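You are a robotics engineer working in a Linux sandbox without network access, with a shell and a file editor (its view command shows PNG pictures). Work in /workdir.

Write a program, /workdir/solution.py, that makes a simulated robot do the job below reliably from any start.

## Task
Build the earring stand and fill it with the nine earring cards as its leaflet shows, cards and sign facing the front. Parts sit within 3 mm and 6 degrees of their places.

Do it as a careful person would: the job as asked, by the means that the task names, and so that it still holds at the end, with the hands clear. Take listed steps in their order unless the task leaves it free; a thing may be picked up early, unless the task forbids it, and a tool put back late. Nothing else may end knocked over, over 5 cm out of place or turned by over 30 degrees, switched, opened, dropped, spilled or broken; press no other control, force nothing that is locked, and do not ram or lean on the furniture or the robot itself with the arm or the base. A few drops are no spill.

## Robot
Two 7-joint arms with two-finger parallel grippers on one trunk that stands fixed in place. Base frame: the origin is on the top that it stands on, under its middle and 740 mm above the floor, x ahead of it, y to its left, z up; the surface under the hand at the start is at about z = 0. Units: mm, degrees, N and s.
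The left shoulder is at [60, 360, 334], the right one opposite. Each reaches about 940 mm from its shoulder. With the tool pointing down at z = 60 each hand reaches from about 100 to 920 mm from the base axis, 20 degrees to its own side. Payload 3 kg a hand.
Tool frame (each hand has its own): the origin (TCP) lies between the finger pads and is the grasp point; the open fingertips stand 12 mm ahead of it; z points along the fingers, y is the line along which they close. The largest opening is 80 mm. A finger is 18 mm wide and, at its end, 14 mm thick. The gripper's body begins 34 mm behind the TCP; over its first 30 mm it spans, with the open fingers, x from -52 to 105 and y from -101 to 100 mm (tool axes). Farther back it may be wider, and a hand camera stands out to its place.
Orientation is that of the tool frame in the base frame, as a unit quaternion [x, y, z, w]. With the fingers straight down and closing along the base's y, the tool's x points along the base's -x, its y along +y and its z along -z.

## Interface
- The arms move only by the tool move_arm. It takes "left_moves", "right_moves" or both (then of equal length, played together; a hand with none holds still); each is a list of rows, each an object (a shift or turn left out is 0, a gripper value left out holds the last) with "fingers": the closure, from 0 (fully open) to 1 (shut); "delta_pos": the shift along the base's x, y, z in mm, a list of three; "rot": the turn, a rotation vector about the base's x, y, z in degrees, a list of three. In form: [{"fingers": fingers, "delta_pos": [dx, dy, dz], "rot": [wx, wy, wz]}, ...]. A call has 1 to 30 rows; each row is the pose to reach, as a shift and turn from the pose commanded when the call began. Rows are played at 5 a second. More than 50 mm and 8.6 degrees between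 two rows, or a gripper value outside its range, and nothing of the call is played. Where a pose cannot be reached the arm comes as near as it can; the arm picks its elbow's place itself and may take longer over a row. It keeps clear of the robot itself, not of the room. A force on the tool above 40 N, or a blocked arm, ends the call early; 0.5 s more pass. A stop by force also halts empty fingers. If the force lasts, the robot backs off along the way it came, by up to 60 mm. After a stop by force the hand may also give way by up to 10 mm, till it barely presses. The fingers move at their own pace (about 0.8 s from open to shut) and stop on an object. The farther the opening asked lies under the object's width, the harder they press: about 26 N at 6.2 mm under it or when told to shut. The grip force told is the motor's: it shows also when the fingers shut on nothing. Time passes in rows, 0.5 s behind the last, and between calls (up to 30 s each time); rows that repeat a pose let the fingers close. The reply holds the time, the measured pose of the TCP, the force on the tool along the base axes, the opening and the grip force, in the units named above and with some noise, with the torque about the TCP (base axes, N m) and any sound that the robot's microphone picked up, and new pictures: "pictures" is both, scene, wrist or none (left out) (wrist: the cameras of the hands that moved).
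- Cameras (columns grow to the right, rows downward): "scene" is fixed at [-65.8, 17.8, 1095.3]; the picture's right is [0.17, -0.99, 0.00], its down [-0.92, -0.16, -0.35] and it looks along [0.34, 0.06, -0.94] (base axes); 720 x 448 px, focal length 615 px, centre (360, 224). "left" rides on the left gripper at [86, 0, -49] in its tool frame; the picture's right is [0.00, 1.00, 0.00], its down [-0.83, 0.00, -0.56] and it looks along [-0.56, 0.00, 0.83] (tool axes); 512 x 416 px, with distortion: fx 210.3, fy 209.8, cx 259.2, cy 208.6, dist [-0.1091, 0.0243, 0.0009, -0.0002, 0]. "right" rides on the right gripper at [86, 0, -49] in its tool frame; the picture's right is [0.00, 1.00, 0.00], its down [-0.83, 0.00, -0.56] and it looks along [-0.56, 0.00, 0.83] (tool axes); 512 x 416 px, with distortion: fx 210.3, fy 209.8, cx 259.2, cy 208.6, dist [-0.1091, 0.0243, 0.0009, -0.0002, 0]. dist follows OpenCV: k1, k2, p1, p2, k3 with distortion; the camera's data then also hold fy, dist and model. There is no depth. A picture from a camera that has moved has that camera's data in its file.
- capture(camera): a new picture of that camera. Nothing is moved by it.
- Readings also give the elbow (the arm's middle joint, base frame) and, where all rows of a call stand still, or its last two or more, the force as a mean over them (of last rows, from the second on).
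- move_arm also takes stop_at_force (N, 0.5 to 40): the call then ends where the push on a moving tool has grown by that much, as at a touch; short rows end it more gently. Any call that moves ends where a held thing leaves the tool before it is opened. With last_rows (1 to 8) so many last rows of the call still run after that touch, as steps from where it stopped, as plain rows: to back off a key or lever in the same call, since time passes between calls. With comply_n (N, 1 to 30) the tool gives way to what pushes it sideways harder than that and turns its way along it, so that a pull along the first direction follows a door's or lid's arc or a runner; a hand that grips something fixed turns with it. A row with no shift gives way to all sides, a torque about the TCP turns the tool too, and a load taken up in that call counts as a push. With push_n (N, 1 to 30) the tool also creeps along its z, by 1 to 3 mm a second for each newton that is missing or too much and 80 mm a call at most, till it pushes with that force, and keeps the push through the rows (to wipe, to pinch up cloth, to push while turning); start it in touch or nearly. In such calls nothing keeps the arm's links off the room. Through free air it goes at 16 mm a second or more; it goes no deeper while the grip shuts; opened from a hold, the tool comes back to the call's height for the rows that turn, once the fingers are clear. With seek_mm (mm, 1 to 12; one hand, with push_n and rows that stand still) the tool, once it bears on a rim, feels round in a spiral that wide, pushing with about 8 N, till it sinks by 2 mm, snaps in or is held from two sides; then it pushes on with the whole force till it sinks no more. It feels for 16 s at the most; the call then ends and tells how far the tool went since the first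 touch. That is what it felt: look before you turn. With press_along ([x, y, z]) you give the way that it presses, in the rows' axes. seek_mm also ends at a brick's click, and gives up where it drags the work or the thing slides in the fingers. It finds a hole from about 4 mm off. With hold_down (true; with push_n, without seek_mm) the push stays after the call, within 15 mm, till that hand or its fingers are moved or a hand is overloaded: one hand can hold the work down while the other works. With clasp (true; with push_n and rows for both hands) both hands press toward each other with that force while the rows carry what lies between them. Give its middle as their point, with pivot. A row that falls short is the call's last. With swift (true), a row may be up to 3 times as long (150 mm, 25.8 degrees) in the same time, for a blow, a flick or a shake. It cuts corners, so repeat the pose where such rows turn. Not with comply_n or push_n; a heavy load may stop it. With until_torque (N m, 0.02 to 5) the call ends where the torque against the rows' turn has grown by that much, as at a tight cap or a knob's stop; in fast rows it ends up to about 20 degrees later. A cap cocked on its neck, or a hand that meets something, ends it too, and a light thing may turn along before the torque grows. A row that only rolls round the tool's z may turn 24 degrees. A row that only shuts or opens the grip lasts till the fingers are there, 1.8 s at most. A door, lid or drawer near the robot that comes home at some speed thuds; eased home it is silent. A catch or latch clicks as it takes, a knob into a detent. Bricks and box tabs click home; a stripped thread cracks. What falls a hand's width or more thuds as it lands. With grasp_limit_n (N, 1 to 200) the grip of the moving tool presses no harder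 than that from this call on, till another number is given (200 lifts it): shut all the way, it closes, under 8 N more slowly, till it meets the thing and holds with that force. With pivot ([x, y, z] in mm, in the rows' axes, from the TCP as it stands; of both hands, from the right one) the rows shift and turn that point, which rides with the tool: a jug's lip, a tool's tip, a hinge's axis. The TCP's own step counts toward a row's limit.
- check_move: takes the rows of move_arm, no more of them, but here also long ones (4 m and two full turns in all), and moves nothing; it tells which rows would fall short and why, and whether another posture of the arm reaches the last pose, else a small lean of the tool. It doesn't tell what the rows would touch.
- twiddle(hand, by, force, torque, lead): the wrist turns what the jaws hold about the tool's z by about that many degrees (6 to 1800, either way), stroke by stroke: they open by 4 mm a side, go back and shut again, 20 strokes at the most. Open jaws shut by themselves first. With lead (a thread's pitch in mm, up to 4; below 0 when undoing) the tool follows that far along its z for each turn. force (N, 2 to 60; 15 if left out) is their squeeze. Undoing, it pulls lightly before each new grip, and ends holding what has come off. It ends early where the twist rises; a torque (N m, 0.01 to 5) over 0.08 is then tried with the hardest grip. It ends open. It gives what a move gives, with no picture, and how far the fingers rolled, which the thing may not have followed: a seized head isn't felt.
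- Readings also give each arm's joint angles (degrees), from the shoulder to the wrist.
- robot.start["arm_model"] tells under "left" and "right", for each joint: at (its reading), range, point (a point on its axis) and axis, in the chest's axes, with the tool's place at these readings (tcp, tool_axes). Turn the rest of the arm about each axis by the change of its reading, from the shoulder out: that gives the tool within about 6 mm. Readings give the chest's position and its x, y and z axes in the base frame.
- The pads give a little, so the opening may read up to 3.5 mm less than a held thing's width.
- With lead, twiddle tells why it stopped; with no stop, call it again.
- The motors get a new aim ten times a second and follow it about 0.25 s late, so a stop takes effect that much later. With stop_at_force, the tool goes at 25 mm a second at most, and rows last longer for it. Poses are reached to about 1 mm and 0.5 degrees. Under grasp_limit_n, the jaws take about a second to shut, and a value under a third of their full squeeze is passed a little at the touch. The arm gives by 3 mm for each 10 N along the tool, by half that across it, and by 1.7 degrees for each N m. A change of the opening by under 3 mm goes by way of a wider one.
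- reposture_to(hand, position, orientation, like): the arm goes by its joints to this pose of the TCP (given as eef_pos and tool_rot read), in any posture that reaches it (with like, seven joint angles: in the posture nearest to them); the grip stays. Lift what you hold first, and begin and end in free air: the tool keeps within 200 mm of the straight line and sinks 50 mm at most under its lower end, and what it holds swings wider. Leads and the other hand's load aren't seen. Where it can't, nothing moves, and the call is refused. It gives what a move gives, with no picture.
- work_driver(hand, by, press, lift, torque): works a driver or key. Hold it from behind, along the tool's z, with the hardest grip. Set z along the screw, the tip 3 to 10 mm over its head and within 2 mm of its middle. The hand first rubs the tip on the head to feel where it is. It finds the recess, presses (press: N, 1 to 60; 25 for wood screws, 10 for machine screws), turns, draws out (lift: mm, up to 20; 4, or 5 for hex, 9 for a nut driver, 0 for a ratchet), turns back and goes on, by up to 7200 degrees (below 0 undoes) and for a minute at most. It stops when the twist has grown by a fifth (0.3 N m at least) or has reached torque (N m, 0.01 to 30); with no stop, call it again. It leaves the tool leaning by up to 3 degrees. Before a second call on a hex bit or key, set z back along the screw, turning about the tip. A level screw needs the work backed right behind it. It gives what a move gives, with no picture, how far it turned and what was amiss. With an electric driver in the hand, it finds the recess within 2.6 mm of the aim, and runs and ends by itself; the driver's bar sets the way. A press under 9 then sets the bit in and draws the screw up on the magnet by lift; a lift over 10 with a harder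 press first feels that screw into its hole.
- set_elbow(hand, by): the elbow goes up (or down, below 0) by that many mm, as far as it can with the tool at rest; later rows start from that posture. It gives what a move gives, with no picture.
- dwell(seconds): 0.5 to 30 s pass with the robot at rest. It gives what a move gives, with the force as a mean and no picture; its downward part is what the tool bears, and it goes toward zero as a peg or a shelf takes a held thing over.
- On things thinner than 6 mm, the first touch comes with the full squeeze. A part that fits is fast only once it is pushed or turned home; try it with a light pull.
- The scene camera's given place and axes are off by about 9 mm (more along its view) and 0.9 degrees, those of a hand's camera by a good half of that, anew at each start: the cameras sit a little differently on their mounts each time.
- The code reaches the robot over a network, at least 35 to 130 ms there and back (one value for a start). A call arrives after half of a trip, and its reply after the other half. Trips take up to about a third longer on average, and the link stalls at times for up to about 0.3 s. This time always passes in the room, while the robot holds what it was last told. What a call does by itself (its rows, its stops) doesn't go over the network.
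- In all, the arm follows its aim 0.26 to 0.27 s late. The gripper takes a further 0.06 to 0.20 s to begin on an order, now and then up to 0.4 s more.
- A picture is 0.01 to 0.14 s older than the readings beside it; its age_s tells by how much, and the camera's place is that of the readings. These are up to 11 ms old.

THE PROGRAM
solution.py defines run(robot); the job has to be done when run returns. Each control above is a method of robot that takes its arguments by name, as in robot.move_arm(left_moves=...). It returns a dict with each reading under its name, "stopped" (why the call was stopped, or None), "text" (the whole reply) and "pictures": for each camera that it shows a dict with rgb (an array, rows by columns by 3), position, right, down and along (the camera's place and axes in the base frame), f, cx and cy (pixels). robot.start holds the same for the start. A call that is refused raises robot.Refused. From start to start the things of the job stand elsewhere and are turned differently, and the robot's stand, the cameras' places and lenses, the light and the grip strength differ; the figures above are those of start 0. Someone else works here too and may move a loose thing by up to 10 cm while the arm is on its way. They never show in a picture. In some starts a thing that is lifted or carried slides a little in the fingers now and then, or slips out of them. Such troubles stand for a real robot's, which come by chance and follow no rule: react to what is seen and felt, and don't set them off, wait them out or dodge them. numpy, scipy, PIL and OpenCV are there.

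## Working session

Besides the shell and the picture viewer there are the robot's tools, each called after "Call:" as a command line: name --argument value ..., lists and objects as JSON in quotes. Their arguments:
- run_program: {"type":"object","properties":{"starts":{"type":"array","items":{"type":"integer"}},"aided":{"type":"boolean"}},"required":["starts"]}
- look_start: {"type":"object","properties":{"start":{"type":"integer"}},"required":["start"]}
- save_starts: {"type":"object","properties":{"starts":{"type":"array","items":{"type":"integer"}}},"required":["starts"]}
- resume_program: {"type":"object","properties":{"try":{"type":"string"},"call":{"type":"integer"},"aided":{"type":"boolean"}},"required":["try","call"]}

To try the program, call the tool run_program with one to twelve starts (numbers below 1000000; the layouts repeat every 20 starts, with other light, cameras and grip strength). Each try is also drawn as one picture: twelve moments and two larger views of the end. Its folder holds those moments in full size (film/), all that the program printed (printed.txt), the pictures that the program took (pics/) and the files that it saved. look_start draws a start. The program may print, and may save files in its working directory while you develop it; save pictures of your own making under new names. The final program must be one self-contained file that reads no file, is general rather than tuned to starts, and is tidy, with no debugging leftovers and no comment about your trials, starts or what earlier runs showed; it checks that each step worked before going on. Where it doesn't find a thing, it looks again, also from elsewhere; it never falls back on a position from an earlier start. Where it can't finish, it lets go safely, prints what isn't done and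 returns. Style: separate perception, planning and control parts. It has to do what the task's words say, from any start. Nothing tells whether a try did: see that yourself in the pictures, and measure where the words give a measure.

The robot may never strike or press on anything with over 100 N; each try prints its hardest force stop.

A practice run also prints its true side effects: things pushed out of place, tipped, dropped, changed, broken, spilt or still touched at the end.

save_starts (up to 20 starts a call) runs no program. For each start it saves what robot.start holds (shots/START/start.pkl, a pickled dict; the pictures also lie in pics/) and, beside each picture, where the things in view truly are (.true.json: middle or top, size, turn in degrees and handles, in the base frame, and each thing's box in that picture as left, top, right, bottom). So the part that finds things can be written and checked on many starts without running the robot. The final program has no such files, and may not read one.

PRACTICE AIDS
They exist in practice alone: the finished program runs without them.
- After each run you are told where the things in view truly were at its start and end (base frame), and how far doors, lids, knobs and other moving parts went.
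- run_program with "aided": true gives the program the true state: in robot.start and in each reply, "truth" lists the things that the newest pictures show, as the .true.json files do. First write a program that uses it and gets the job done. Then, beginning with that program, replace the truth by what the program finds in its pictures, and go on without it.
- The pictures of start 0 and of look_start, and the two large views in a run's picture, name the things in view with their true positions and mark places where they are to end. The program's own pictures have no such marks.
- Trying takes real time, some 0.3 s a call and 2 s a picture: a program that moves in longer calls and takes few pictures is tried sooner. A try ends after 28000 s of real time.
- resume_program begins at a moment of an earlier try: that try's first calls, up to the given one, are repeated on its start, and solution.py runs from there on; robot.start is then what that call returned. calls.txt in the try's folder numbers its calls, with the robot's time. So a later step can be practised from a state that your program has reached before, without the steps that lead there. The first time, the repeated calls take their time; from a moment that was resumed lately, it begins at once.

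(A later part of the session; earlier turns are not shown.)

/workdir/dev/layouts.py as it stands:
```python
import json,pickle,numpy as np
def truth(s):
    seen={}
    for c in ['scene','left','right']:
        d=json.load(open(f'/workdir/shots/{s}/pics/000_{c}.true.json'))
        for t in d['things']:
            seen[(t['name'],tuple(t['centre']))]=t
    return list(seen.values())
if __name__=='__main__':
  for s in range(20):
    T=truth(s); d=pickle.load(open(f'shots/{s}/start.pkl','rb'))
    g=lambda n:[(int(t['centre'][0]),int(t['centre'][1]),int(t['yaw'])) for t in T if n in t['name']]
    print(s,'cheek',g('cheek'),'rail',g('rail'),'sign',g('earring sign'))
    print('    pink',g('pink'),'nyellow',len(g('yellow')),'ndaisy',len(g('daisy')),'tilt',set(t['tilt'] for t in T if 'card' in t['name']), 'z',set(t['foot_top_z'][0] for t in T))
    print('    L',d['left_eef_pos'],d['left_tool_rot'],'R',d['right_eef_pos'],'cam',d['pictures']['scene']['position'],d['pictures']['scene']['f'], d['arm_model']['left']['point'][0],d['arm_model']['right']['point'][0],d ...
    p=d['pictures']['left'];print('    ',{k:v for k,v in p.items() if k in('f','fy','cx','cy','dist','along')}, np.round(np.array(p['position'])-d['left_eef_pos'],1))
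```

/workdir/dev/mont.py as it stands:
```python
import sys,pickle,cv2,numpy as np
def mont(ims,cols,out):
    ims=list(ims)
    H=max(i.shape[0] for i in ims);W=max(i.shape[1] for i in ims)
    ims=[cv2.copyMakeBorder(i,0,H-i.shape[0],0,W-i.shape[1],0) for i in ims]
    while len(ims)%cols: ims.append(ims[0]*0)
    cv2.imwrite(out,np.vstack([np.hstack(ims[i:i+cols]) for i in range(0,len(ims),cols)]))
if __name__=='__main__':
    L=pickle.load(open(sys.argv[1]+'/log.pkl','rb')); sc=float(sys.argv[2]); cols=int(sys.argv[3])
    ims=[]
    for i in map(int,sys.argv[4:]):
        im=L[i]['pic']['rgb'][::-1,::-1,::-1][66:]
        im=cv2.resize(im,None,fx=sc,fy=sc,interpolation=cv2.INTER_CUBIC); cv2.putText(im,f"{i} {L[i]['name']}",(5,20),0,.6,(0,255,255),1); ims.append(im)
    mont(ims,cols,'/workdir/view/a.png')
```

View /workdir/runs/026_start44/film.png

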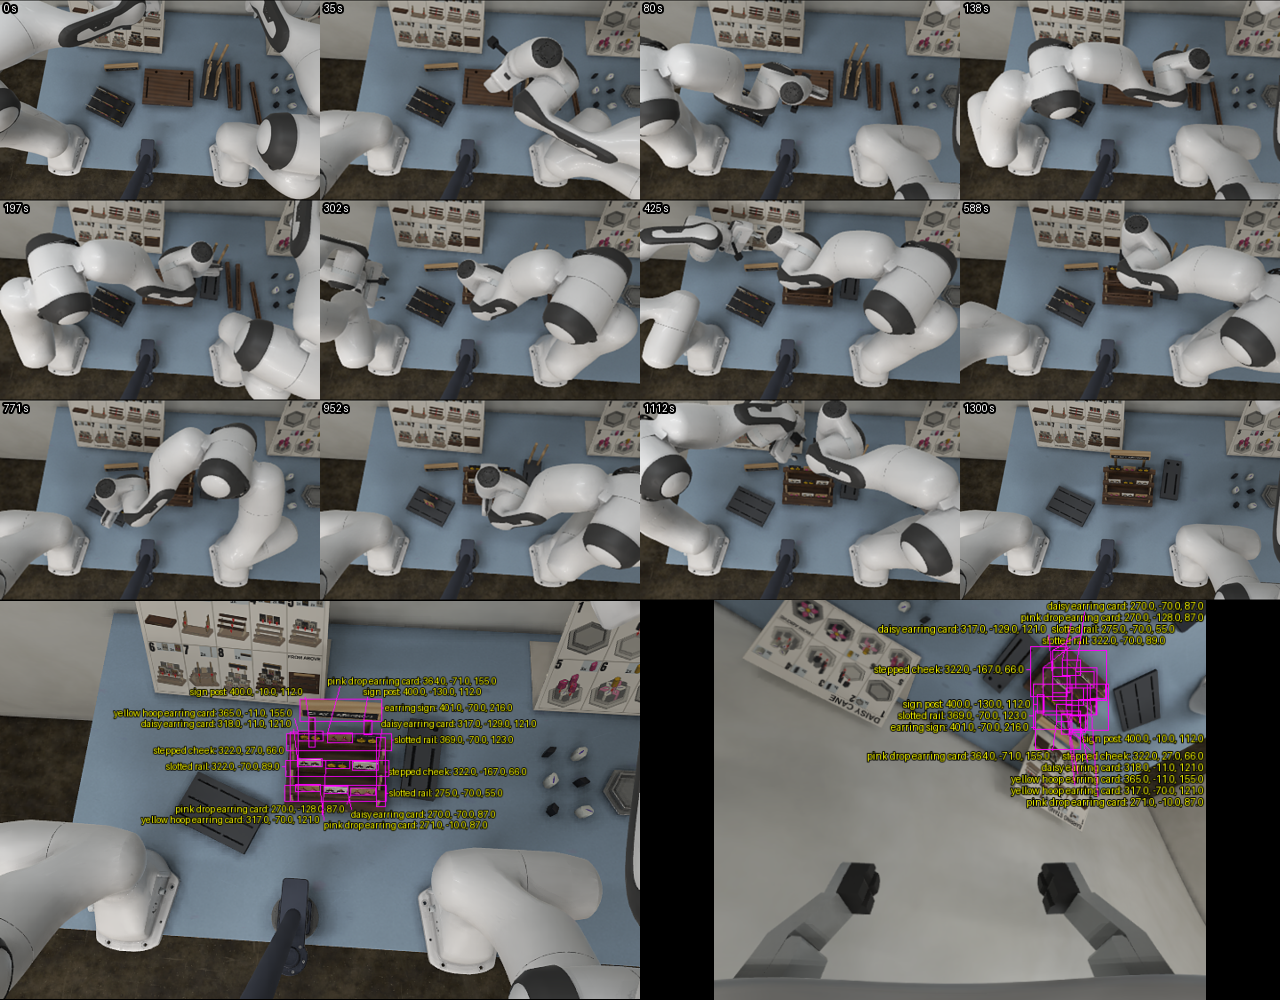

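```bash
cd /workdir && ls runs/026_start44 | head -20; tail -c 3500 runs/026_start44/log.txt 2>/dev/null; cat dev/dlib.py; cat dev/x_debug.py
```

```text
calls.txt
dbg.pkl
dbg.txt
film
film.png
pics
printed.txt
solution.py
import os; os.environ['OMP_NUM_THREADS']=os.environ['OPENBLAS_NUM_THREADS']='1'
import sys,pickle,json,time,glob
sys.path.insert(0,'/workdir/dev')
import sol
from sol import *
from mont import mont
from layouts import truth
np.set_printoptions(suppress=True,precision=2,linewidth=200)
def leaflet_places(b): return list(itertools.chain(*leaflet_steps(b)))
def true_things(T):
    out=[]
    for t in T:
        n=t['name']; yaw=t['yaw']+90
        if 'cheek' in n: sh=CHEEK
        elif 'post' in n: sh=POST
        elif 'rail' in n: sh=RAIL
        elif 'earring sign' in n: sh=SIGN
        elif 'earring card' in n: sh=CARDS[[k for k in CARDS if k in n][0]]
        elif 'stand base' in n: sh=BASE
        elif 'parts block' in n: sh=HOLDER
        elif 'card block' in n: sh=RACK
        else: continue
        out.append(Thing(n,sh,shift(*t['centre'])@turn(z=yaw)@turn(y=-t['tilt'] if 'earring card' in n else 0)@shift(*-sh.middle)))
    return out
def views_of(run):
    L=pickle.load(open(f'/workdir/runs/{run}/log.pkl','rb')); M={h:GIVEN_MOUNT.copy() for h in HANDS}; V=[]
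    for e in L:
        p=e['pic'];h=e['hand']
        ax=Rotation.from_matrix(np.transpose([p[k] for k in('right','down','along')])).as_matrix()
        if 'read' in e:
            r=e['read'];o=OTHER[h]
            tool=pose_of(r[h+'_eef_pos'],ax@GIVEN_MOUNT[:3,:3].T); ot=pose_of(r[o+'_eef_pos'],Rotation.from_quat(r[o+'_tool_rot']).as_matrix())
            cover=Solids.join([Solids.join([HAND,finger_solids(r[h+'_width'])]).at(tool),hand_solids(r[o+'_width']).at(ot)])
        else: tool=pose_of(e['eef'][:3,3],ax@GIVEN_MOUNT[:3,:3].T); cover=Solids(**e['cover'])
        V.append(View(p,tool,M[h],cover)); V[-1].hand=h; V[-1].name=e['name']
    return V,M
def draw(view,subjects,things,sc=2,crop=True,pad=25,label=''):
    im=cv2.resize(np.clip(view.picture['rgb'][...,::-1]*(150/np.exp(view.table_colour[1])),0,255).astype('u1'),None,fx=sc,fy=sc,interpolation=cv2.INTER_CUBIC); P=[]
    for t in subjects:
        l=Outline(t,view,things)
        if not len(l.point): continue
        l.measure(2.); m=l.misses(); P+=list(l.pixel)
        for p,w,e in zip(l.pixel,l.worth,m):
            c=(0,255,0) if w>.3 and abs(e)<.7 else (0,255,255) if w>.3 and abs(e)<1.3 else (0,0,255)
            q=np.round((p+.5)*sc-.5).astype(int); im[q[1],q[0]]=c
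            if sc>=2: im[q[1]:q[1]+2,q[0]:q[0]+2]=c
    if crop and P:
        lo=np.maximum((np.min(P,0)-pad)*sc,0).astype(int);hi=((np.max(P,0)+pad)*sc).astype(int); im=im[lo[1]:hi[1],lo[0]:hi[0]]
    if view.pose[2,1]>0: im=im[::-1,::-1]
    im=im.copy(); cv2.putText(im,label,(3,14),0,.5,(0,255,255),1)
    return im
FLAT=lambda a,b:(a,a,0,0,0,b)
def face_rows(t,v,T):
    l=Outline(t,v,T)
    if not len(l.point): return []
    l.measure(2.); e=t.shape.edges; rows=[]; m=l.misses()
    for i in np.flatnonzero(l.worth>.5):
        k=np.flatnonzero((length(e.point-l.local[0][i])<1e-6))[0]; r={}
        for n in e.normals[k]:
            a=np.abs(n).argmax()
            key=('xyz'[a]+'+-'[int(n[a]<0)],round(e.point[k][a],2)) if abs(n[a])>.9999 and t.shape is not POST or a==2 else ('r',0)
            r[key]=r.get(key,0)+(dot(n,l.local[2][i])*l.scale[i])*(np.sign(n[a]) if key[0]!='r' else .5 if t.shape is POST else 1)
        rows.append((r,m[i]))
    return rows
def faces(rows):
    keys=sorted({k for r,_ in rows for k in r}); A=np.array([[r.get(k,0) for k in keys] for r,_ in rows]); b=np.array([m for _,m in rows]); x=np.zeros(len(keys))
    for c in(2,1,.5,.5):
        w=1/(1+((b-A@x)/c)**2); H=(A.T*w)@A+np.eye(len(keys))*.3; x=np.linalg.solve(H,(A.T*w)@b)
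    sd=np.sqrt(np.diag(np.linalg.inv(H)))
    print('  '.join(f'{k[0]}{k[1]:g}>{k[1]+d:.2f}' for k,d,s in zip(keys,x,sd) if s<.5))
def shape_of(k): return Shape('white',[k]) if isinstance(k,tuple) else CARDS[k] if k in CARDS else getattr(sol,k)
def things_of(L): return [Thing(n,shape_of(k),p.copy()) for n,k,p in L]
class Run:
    def __init__(s,n):
        s.dir='/workdir/runs/%03d_start%d'%tuple(map(int,n.split('_'))); s.d=pickle.load(open(s.dir+'/dbg.pkl','rb')); s.startno=int(s.dir.split('start')[1])
        s.pics=sorted((f for f in glob.glob(s.dir+'/pics/*.png') if '/000_' not in f),key=lambda f:int(os.path.basename(f).split('_')[0]))
        s.mounts=s.d['mounts']; s.things=things_of(s.d['things'])
    @functools.cache
    def tc(s,h):
        f=glob.glob(s.dir+f'/pics/000_{h}.png') or [s.pics[next(i for i,e in enumerate(s.d['views']) if e['hand']==h)]]
        return table_colour_in(dict(rgb=cv2.imread(f[0])[...,::-1]))
    def view(s,i,mount=None):
        e=s.d['views'][i]; v=View(dict(e['pic'],rgb=cv2.imread(s.pics[i])[...,::-1].copy()),e['tool'],s.mounts[e['hand']] if mount is None else mount,Solids(**e['cover']),s.tc(e['hand'])); v.hand=e['hand']; v.index=i%len(s.pics); return v
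    def fit(s,k,after=True):
        r=s.d['fits'][k]; T=things_of(r['before']); V=[s.view(i,m) for i,m in zip(r['views'],r['mounts'])]; f=Freedom(T[:r['n']],r['frame'],r['spread'],r.get('loose',1))
        for v,sl in zip(V,r['slack' if after else 'slack0']): v.slack=sl
        if after: f.set(r['six'])
        return f,V,T,[T[i] for i in r['anchors']]
    def snap(s,k):
        class R: start=s.d['start']
        e=s.d['snaps'][k]; d=Driver(R); sc=d.scene; sc.things=things_of(e['things']); sc.fixtures=Solids(**e['fixtures'])
        g=lambda i:None if i is None else sc.things[i]
        for t,c in zip(sc.things,e['carriers']): t.carrier=g(c)
        for h,a in e['arms'].items(): vars(sc.arms[h]).update(a,load=g(a['load']),grasp=a['grasp'] and Grasp(**a['grasp']))
        places=leaflet_places(sc.things[0]) if sc.things else []
        for p,i in zip(places,e['parts']): p.part=g(i)
        return sc,places,next((p for p in places if p.name==e['place']),None)
def show_fits(r,ks,cols=4,W=400,H=330,after=True):
    ims=[]
    for k in ks:
        f,V,T,A=r.fit(k,after)
        for v in V:
            im=draw(v,f.things,T,sc=3,pad=30); c=min(W/im.shape[1],H/im.shape[0]); im=cv2.resize(im,None,fx=c,fy=c,interpolation=cv2.INTER_AREA)
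            cv2.putText(im,f'{k}/{v.index}',(3,14),0,.5,(0,255,255),1); ims.append(im)
    mont(ims,cols,'/workdir/view/a.png')
def show_views(r,ks,cols=3,c=1):
    ims=[]
    for k in ks:
        v=r.view(k); ims.append(cv2.resize(draw(v,[],[],sc=1,label=f'{v.index} {v.hand}'),None,fx=c,fy=c,interpolation=cv2.INTER_AREA))
    mont(ims,cols,'/workdir/view/a.png')
import os,re,pickle,time,traceback
np.set_printoptions(suppress=True,precision=2,linewidth=200)
DBG=dict(views=[],fits=[],marks=[],truth=[]); _out=open('dbg.txt','w')
def P(*a): print(re.sub(r'\[ ','[',re.sub(' +',' ',' '.join(map(str,a)))),file=_out,flush=True)
def _shape(s):
    for k,v in {**globals(),**CARDS}.items():
        if v is s: return k
    return tuple(np.c_[s.low,s.high].ravel())
def _things(T): return [(t.name,_shape(t.shape),t.pose.copy()) for t in T]
def snap(tag):
    sc=DBG.get('scene')
    if not sc: return
    ix=lambda t: sc.things.index(t) if t in sc.things else None
    DBG.setdefault('snaps',[]).append(dict(tag=tag,things=_things(sc.things),carriers=[ix(t.carrier) for t in sc.things],fixtures=vars(sc.fixtures),place=DBG.get('place'),
        parts=[ix(p.part) for p in itertools.chain(*getattr(DBG.get('builder'),'steps',[]))],
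        arms={h:dict(mount=a.mount.copy(),tool=a.tool,aim=a.aim,joints=a.joints,opening=a.opening,load=ix(a.load),grip=a.grip,grasp=a.grasp and vars(a.grasp)) for h,a in sc.arms.items()}))
    return len(DBG['snaps'])-1
class _Robot:
    def __init__(s,r): s.r=r; s.start=r.start; s.Refused=r.Refused; s.n=0; s.t=0; s.last=r.start
    def __getattr__(s,k):
        def f(**kw):
            s.n+=1; rec=dict(n=s.n,k=k,kw=kw,before={h:s.last[h+'_joint angles'] for h in HANDS},snap=len(DBG.get('snaps',[]))-1); DBG.setdefault('calls',[]).append(rec)
            try: rep=getattr(s.r,k)(**kw)
            except s.r.Refused as e: P('REFUSED',s.n,k,str(e)[:200],kw.get('hand'),s.last.get(kw.get('hand','')+'_joint angles'),np.round(kw.get('like',0),1).tolist()); raise
            s.t=rep.get('t',s.t); s.last={**s.last,**rep}
            rec.update(after={h:s.last[h+'_joint angles'] for h in HANDS},t=s.t,stopped=rep.get('stopped'),short=re.findall('arm would meet [^;]*',rep['text']))
            if k=='reposture_to' and not rep['stopped'] and DBG.get('scene') and np.abs(np.diff(DBG['scene'].arms[kw['hand']].chain.balls(np.array([kw['like'],rec['after'][kw['hand']]])),axis=0)).max()>25: P('NOTE unlike',s.n,np.round(kw['like']),np.round(rec['after'][kw['hand']]))
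            if rep.get('stopped') and 'as much as was asked' not in rep['stopped']: P('STOPPED',s.n,k,rep['stopped'][:200])
            odd=[l for l in rep['text'].splitlines() if not l.startswith(('left_','right_','chest','t:','stopped','left joints allow','stops so far','right joints allow','head pan')) and k!='capture']
            if odd: P('TEXT',s.n,k,' | '.join(odd)[:200])
            if k=='capture' and 'truth' in rep: DBG['truth'].append((len(DBG['views']),rep['truth']))
            return rep
        return f
_look=Driver.look
def look(s,arm):
    v=_look(s,arm); v.index=len(DBG['views']); v.hand=arm.hand
    DBG['views'].append(dict(hand=arm.hand,call=s.robot.n,pic={k:x for k,x in v.picture.items() if k!='rgb'},tool=v.tool,cover=vars(v.cover))); DBG['scene']=s.scene
    return v
Driver.look=look
_locate=locate
def locate(freedom,views,things,anchors=(),*m,**k):
    T=list(dict.fromkeys([*freedom.things,*things,*anchors]))
    rec=dict(before=_things(T),n=len(freedom.things),frame=freedom.frame,spread=freedom.spread,loose=freedom.loose,views=[v.index for v in views],anchors=[T.index(a) for a in anchors],mounts=[v.mount.copy() for v in views],slack0=[v.slack for v in views])
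    a=_locate(freedom,views,things,anchors,*m,**k)
    rec.update(six=freedom.six,slack=[v.slack for v in views],agreed=a); DBG['fits'].append(rec)
    P(f'   fit{len(DBG["fits"])-1}',freedom.things[0].name,rec['views'],freedom.six,'agree %.2f doubt %.2f'%(a,freedom.doubt()))
    return a
def wrap(owner,name,show):
    f=getattr(owner,name) if owner else globals()[name]
    def g(*a,**k):
        r=f(*a,**k); show(r,*a,**k); return r
    setattr(owner,name,g) if owner else globals().__setitem__(name,g)
def debugged(main):
    def run(robot):
        r=_Robot(robot)
        try: main(r)
        except Exception as e: P('CRASH',traceback.format_exc()); print('CRASH',repr(e))
        finally:
            snap('end'); sc=DBG.pop('scene',None); DBG.pop('builder',None)
            if sc: DBG.update(things=_things(sc.things),mounts={h:a.mount for h,a in sc.arms.items()},start={k:v for k,v in robot.start.items() if k!='pictures'})
            P('END cpu %.0f s, %d views, %d calls, t %.0f'%(time.process_time(),len(DBG['views']),r.n,r.t))
            pickle.dump(DBG,open('dbg.pkl','wb'))
    return run
```

```bash
cd /workdir && cat dev/src/21_fit.py dev/src/20_views.py
```

```text
class Outline:
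    """The points of a thing's edges that a view shows. On a rim the thing ends; `out` points away from it."""

    def __init__(self, thing, view, things):
        edges, eye = thing.shape.edges, carry(inverse(thing.pose), view.pose[:3, 3])
        rays = unit(eye - edges.point)
        facing = dot(edges.normals, rays[:, None])
        breadths = np.abs(facing) * edges.widths
        rim = (facing.max(1) > 0) & (facing.min(1) <= 0)
        crease = ((facing.min(1) > 0) & (dot(edges.normals[:, 0], edges.normals[:, 1]) < 0.5)
                  & (breadths.min(1) * view.picture["f"] > 3 * length(eye - edges.point)))
        keep = np.flatnonzero(rim | crease)
        keep = keep[~thing.shape.core.hide(eye, edges.point[keep] + 0.05 * edges.normals[keep].sum(1))]
        cover = solids_of(other for other in things if other is not thing).grown(1.5)
        keep = keep[view.shows(carry(thing.pose, edges.point[keep]), cover)]
        out = unit(np.cross(edges.along[keep], rays[keep]))
        out *= np.where(dot(out, edges.normals[keep].sum(1)) < 0, -1, 1)[:, None]
        self.thing, self.view = thing, view
        self.rim, self.breadth = rim[keep], breadths[keep].sum(1)
        self.local = edges.point[keep], edges.along[keep], out
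        self.update()

    def update(self):
        """Follows a small change of the thing's or the view's pose."""
        point, along, out = self.local
        rotation = self.thing.pose[:3, :3]
        self.point, self.out = carry(self.thing.pose, point), out @ rotation.T
        self.pixel, ahead, outside = self.view.pixels(self.point + 0.1 * np.array([0 * out, along @ rotation.T, self.out]))
        self.tangent = unit(ahead - self.pixel)
        across = outside - self.pixel
        across -= self.tangent * dot(across, self.tangent)[:, None]
        self.normal, self.scale = unit(across), np.maximum(length(across) / 0.1, 0.05)

    def measure(self, reach):
        """Looks up to `reach` pixels to both sides for the picture's edge: its place and how much it counts."""
        steps = np.arange(-reach - 1.5, reach + 1.6, 0.5)
        lines = self.pixel[:, None] + self.normal[:, None] * steps[:, None]
        strips = lines[:, None] + np.array([-1.0, 0, 1])[:, None, None] * self.tangent[:, None, None]
        profile = self.view.colours(strips, cv2.INTER_CUBIC).mean(1)
        slope = length((profile[:, 3:] - profile[:, :-3]) @ TO_TONE.T * (1.7, 1.5, 1.5))
        steps = steps[2:-3] + 0.25
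        before, here, after = slope[:, :-2], slope[:, 1:-1], slope[:, 2:]
        peaks = np.sqrt(here) * (here >= before) * (here > after) * np.exp(-0.5 * (steps / reach) ** 2)
        own = likeness(self.view.tones_of(profile[self.rim]), self.thing.shape.material)
        peaks[self.rim] *= 1 + 0.7 * (own[:, :-5] - own[:, 5:])
        best = np.arange(len(peaks)), peaks.argmax(1)
        bend = np.maximum(2 * here[best] - before[best] - after[best], 1e-3)
        offset = steps[best[1]] + np.clip(0.25 * (after[best] - before[best]) / bend, -0.25, 0.25)
        self.found = self.pixel + self.normal * offset[:, None]
        self.worth = (peaks[best] > 0) * np.clip((here[best] - 4) / 12, 0, 1)

    def misses(self):
        return dot(self.found - self.pixel, self.normal)

    def slopes(self, frame):
        """How many pixels each point goes outward for a mm or a degree of motion in the frame."""
        push = self.out * self.scale[:, None]
        return np.c_[push @ frame[:3, :3], np.radians(np.cross(self.point - frame[:3, 3], push) @ frame[:3, :3])]


class Freedom:
    """Things that may shift and turn together, in the axes of a frame and by about the given spread.
    `loose` tells in which of these six ways they may also have gone much farther."""

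    def __init__(self, things, frame, spread, loose=1):
        self.things, self.frame, self.spread, self.loose = things, frame, np.maximum(spread, 1e-3), np.array(loose)
        self.origins = [inverse(frame) @ thing.pose for thing in things]
        self.six = np.zeros(6)
        self.covariance = np.diag(self.spread ** 2)

    def set(self, six):
        self.six = six
        for thing, origin in zip(self.things, self.origins):
            thing.pose = self.frame @ motion(six) @ origin

    def doubt(self):
        """The standard deviation of the worst known corner."""
        arms = np.concatenate([carry(origin, t.shape.corners) for t, origin in zip(self.things, self.origins)])
        slopes = [np.c_[np.eye(3), np.radians(np.cross(np.eye(3), arm).T)] for arm in arms]
        return np.sqrt(max(np.trace(slope @ self.covariance @ slope.T) for slope in slopes))


def search(freedom, views, things, random, trials=450):
    """Moves the free things to where their rims part their own colour from another one, trying many poses."""
    best = freedom.six[None]
    for narrowing, pixels in ((1.2, 12.0), (0.5, 8.0), (0.25, 5.0), (0.12, 3.5), (0.06, 2.5)):
        noise = random.normal(0, freedom.spread, (trials, 6))
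        single = np.eye(6)[random.choice(6, trials // 3, p=freedom.spread / freedom.spread.sum())]
        noise *= np.r_[np.zeros((len(best), 6)), 1.2 * single, np.full((trials, 6), narrowing)][:trials]
        sixes = np.resize(best, (trials, 6)) + noise
        turns = freedom.frame[:3, :3] @ Rotation.from_rotvec(sixes[:, 3:], degrees=True).as_matrix()
        shifts = carry(freedom.frame, sixes[:, :3])
        to_frame = inverse(freedom.frame @ motion(freedom.six))
        outlines = [Outline(thing, view, things) for thing in freedom.things for view in views]
        stride = sum(line.rim.sum() for line in outlines) // 160 + 1
        scores = [np.zeros((trials, 1))]
        for line in outlines:
            rim = np.flatnonzero(line.rim)[::stride]
            far = random.uniform(1.2, pixels, len(rim)) / line.scale[rim]
            offsets = np.array([-np.minimum(far, line.breadth[rim] / 2), far])
            probes = carry(to_frame, line.point[rim] + offsets[..., None] * line.out[rim]).reshape(-1, 3)
            tones = line.view.tones((probes @ turns.transpose(0, 2, 1) + shifts[:, None]).astype(np.float32))
            inside, outside = np.split(tones, 2, axis=1)
            own = likeness(inside, line.thing.shape.material)
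            scores.append((0.15 + 0.85 * own) * (0.25 + 0.75 * contrast(inside, outside)))
        score = np.concatenate(scores, axis=1).mean(1) - 0.002 * np.sum((sixes / freedom.spread) ** 2, axis=1)
        best = sixes[np.argsort(-score)[:6]]
        freedom.set(best[0])


VIEW_SPREAD = np.array([0.4, 0.4, 0.4, 0.08, 0.08, 0.08])
MOUNT_SPREAD = np.array([6.0, 6.0, 6.0, 0.5, 0.5, 0.5])


def refine(freedoms, views, things, anchors=(), reaches=(3.0, 2.0, 1.5), mounts=()):
    """Fits the free things, the views' slack and the given mounts to the edges in the pictures.
    The anchors stay where they are and so tie the views down."""
    owners = {thing: k for k, freedom in enumerate(freedoms) for thing in freedom.things}
    spreads = np.concatenate([f.spread for f in freedoms] + [VIEW_SPREAD] * len(views) + [MOUNT_SPREAD] * len(mounts))
    for reach in reaches:
        outlines = [Outline(thing, view, things) for thing in (*owners, *anchors) for view in views]
        outlines = [line for line in outlines if len(line.point)]
        for line in outlines:
            line.measure(reach)
        for tolerance in (reach / 2, reach / 3, reach / 4):
            state = np.concatenate([f.six for f in freedoms] + [six_of(view.slack) for view in views]
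                                   + [six_of(inverse(GIVEN_MOUNT) @ mount) for mount in mounts])
            matrix, vector = np.diag(spreads ** -2), -state / spreads ** 2
            for line in outlines:
                line.update()
                camera = -line.slopes(line.view.pose)
                blocks = {len(freedoms) + views.index(line.view): camera}
                blocks.update({len(freedoms) + len(views) + k: camera
                               for k, mount in enumerate(mounts) if mount is line.view.mount})
                if line.thing in owners:
                    freedom = freedoms[owners[line.thing]]
                    blocks[owners[line.thing]] = line.slopes(freedom.frame @ shift(*freedom.six[:3]))
                columns = (6 * np.array(list(blocks))[:, None] + np.arange(6)).ravel()
                slopes, misses = np.hstack(list(blocks.values())), line.misses()
                weighted = slopes.T * line.worth / (1 + (misses / tolerance) ** 2)
                matrix[np.ix_(columns, columns)] += weighted @ slopes
                vector[columns] += weighted @ misses
            covariance = np.linalg.inv(matrix)
            steps = iter((covariance @ vector).reshape(-1, 6))
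            for k, freedom in enumerate(freedoms):
                freedom.set(freedom.six + next(steps))
                freedom.covariance = covariance[6 * k:6 * k + 6, 6 * k:6 * k + 6]
            for view in views:
                view.slack = view.slack @ motion(next(steps))
            for mount in mounts:
                mount[:] = mount @ motion(next(steps))


def agreement(subjects, views, things):
    """From 0 to 1: how well the pictures bear out the subjects' edges and colours.
    The colour of what shows only as a thin strip counts little."""
    edges, colours, weights = [np.zeros(5)], [0.5], [1.0]
    for thing, view in itertools.product(subjects, views):
        shape, line = thing.shape, Outline(thing, view, things)
        line.measure(2.0)
        inside = line.point - line.out * np.minimum(2.5 / line.scale, line.breadth / 2)[:, None]
        own = np.minimum(0.4 + 2 * likeness(view.tones(inside), shape.material), 1)
        edges.append((own * np.minimum(2 * line.worth, 1) * np.clip(2 - np.abs(line.misses()), 0, 1))[line.rim])
        cover = Solids.join([solids_of(other for other in things if other is not thing), shape.trim.at(thing.pose)])
        inner = carry(thing.pose, shape.inner)
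        pixels = view.pixels(inner[view.shows(inner, cover)])
        if len(pixels) > 3:
            colours.append(likeness(view.tones_of(view.colours(pixels)), shape.material).mean())
            weights.append(len(pixels) * min(np.linalg.eigvalsh(np.cov(pixels.T))[0] / 20 + 0.05, 1))
    return min(np.concatenate(edges).mean(), 1.3 * np.average(colours, weights=weights))


def marking_evidence(thing, pose, views, things):
    """Above 0 if the pictures show the thing's markings where that pose has them, below 0 if they show none there."""
    cover, evidence = solids_of(other for other in things if other is not thing), 0.0
    for marking, view in itertools.product(thing.shape.markings, views):
        points, plain = carry(pose, marking.points), carry(pose, marking.plain)
        ray = view.pose[:3, 3] - points.mean(0)
        weight = (dot(unit(ray), pose[:3, :3] @ marking.normal) - 0.2) * 200 / length(ray) / len(points)
        marked, plain = (view.tones(group[view.shows(group, cover)]) for group in (points, plain))
        if weight > 0 and len(plain):
            own = np.average(plain, axis=0, weights=likeness(plain, thing.shape.material) + 1e-3)
            evidence += weight * np.sum(contrast(marked, own) - 0.45)
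    return evidence


def settle_flip(thing, views, things, margin=0.0, upright=False):
    """Flips the thing if its markings speak for that by more than the margin. Returns how clear the case is."""
    poses = [thing.pose] + [thing.pose @ flip for flip in thing.shape.flips if flip[2, 2] > 0.5 or not upright]
    evidence = [marking_evidence(thing, pose, views, things) + margin * (pose is thing.pose) for pose in poses]
    thing.pose = poses[np.argmax(evidence)]
    return np.diff(sorted([-np.inf, *evidence]))[-1]


FOUND = 0.55


def locate(freedom, views, things, anchors=(), widenings=(1, 1, 1)):
    """Finds the free things near where they are thought to be, and returns the agreement. Each attempt searches
    in the spread times a widening, or not at all if that is 0. Things that aren't found stay where they were."""
    spread, slacks, results = freedom.spread, [view.slack for view in views], []
    for attempt, widening in enumerate(widenings):
        freedom.spread = spread * np.maximum(widening * freedom.loose, 1)
        if widening:
            search(freedom, views, things, np.random.default_rng(attempt))
        refine([freedom], views, things, anchors)
        agreed = agreement(freedom.things, views, things)
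        results.append((agreed - 0.03 * np.log2(1 + widening), agreed, freedom.six, freedom.covariance,
                        [view.slack for view in views]))
        freedom.set(np.zeros(6))
        for view, slack in zip(views, slacks):
            view.slack = slack
        if agreed > 0.82:
            break
    _, agreed, six, freedom.covariance, slacks = max(results, key=lambda result: result[0])
    freedom.spread = spread
    if agreed > FOUND:
        freedom.set(six)
        for view, slack in zip(views, slacks):
            view.slack = slack
    return agreed
# ======================================================================================================
# Perception
# ======================================================================================================

GIVEN_MOUNT = shift(86, 0, -49.3) @ turn(z=90) @ turn(x=-34.23)

# A tone is a colour told against the table's, in logarithms: lightness, warmth and greenness.
# Each material has a spread, and its tones from full light to deep shade.
TO_TONE = np.array([[1 / 3, 1 / 3, 1 / 3], [1, 0, -1], [-0.5, 1, -0.5]], np.float32)
MATERIALS = {
    "table": ((0.22, 0.06, 0.03), (-0.05, 0.01, 0.0), (-0.45, 0.03, 0.0)),
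    "walnut": ((0.30, 0.11, 0.028), (-0.65, 0.61, -0.036), (-1.20, 0.74, -0.03), (-1.35, 0.52, -0.035)),
    "birch": ((0.30, 0.11, 0.028), (-0.10, 0.64, 0.04), (-0.58, 0.58, 0.032), (-0.95, 0.73, 0.03)),
    "grey": ((0.30, 0.07, 0.035), (-0.85, 0.20, -0.015), (-1.35, 0.19, -0.02)),
    "black": ((0.30, 0.10, 0.045), (-1.40, 0.23, -0.02), (-1.90, 0.28, -0.02)),
    "kraft": ((0.30, 0.13, 0.032), (-0.50, 0.70, 0.04), (-1.05, 0.72, 0.035)),
    "white": ((0.30, 0.08, 0.03), (0.08, 0.28, 0.0), (-0.52, 0.32, 0.0)),
}


def likeness(tones, material):
    """Near 1 where a tone may be that material's, near 0 where not."""
    spread, *means = np.float32(MATERIALS[material])
    misses = ((tones - mean) / spread for mean in means)
    return 1 / (1 + (np.min([dot(miss, miss) for miss in misses], axis=0) / 2.5) ** 3)


def contrast(tones, others):
    """From 0 to 1: how clearly the tones differ from the others."""
    return np.minimum(length((tones - others) * np.float32((2.0, 3.5, 6.0))), 1)


def table_colour_in(picture):
    """The logarithm of the table's colour. The table is the bluest thing in the room."""
    logs = np.log(picture["rgb"][::4, ::4].reshape(-1, 3) + np.float32(10))
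    blueness = logs[:, 2] - logs[:, 0]
    return np.median(logs[blueness > np.percentile(blueness, 97) - 0.07], axis=0)


@dataclass(eq=False)
class View:
    """A picture of a hand camera. All views of one camera share its mount, which is refined in place;
    `slack` takes up what is left of this view's pose error, and `cover` is the robot as it stood.
    `table_colour` is given as that camera usually shows it, and is then adapted to the picture's exposure."""
    picture: dict
    tool: np.ndarray
    mount: np.ndarray
    cover: Solids
    table_colour: np.ndarray
    slack: np.ndarray = field(default_factory=shift)

    def __post_init__(self):
        lighter = np.mean(table_colour_in(self.picture) - self.table_colour)
        self.table_colour = self.table_colour + np.clip(lighter / 2, -0.15, 0.3)

    @property
    def pose(self):
        return self.tool @ self.mount @ self.slack

    def pixels(self, points):
        """Where the points show; far outside the picture if they lie outside the lens's field."""
        lens = self.picture
        local = carry(inverse(self.pose).astype(points.dtype), points)
        depth = np.maximum(local[..., 2], 1e-3)
        x, y = np.clip(local[..., 0] / depth, -3, 3), np.clip(local[..., 1] / depth, -3, 3)
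        k1, k2, p1, p2, k3 = map(float, lens["dist"])
        r = x * x + y * y
        gain = 1 + r * (k1 + r * (k2 + r * k3))
        u = (x * gain + 2 * p1 * x * y + p2 * (r + 2 * x * x)) * lens["f"] + lens["cx"] - 0.5
        v = (y * gain + 2 * p2 * x * y + p1 * (r + 2 * y * y)) * lens["fy"] + lens["cy"] - 0.5
        return np.stack([np.where(r < 4, u, -999), v], -1)

    def frames(self, pixels, border=6):
        rows, columns = self.picture["rgb"].shape[:2]
        return np.all((pixels > border) & (pixels < (columns - 1 - border, rows - 1 - border)), axis=-1)

    def shows(self, points, cover):
        """Which points lie in the picture and are hidden neither by the robot nor by the cover."""
        shown = self.frames(self.pixels(points))
        shown[shown] = ~Solids.join([self.cover.grown(2.5), cover]).hide(self.pose[:3, 3], points[shown])
        return shown

    def colours(self, pixels, method=cv2.INTER_LINEAR):
        if not pixels.size:
            return np.zeros(pixels.shape[:-1] + (3,), np.float32)
        grid = pixels.reshape(len(pixels), -1, 2).astype(np.float32)
        colours = cv2.remap(self.picture["rgb"].astype(np.float32), grid, None, method, borderMode=cv2.BORDER_REPLICATE)
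        return np.maximum(colours, 0).reshape(pixels.shape[:-1] + (3,))

    def tones_of(self, colours):
        return (np.log(colours + 10) - self.table_colour) @ TO_TONE.T

    def tones(self, points):
        return self.tones_of(self.colours(self.pixels(points)))
```

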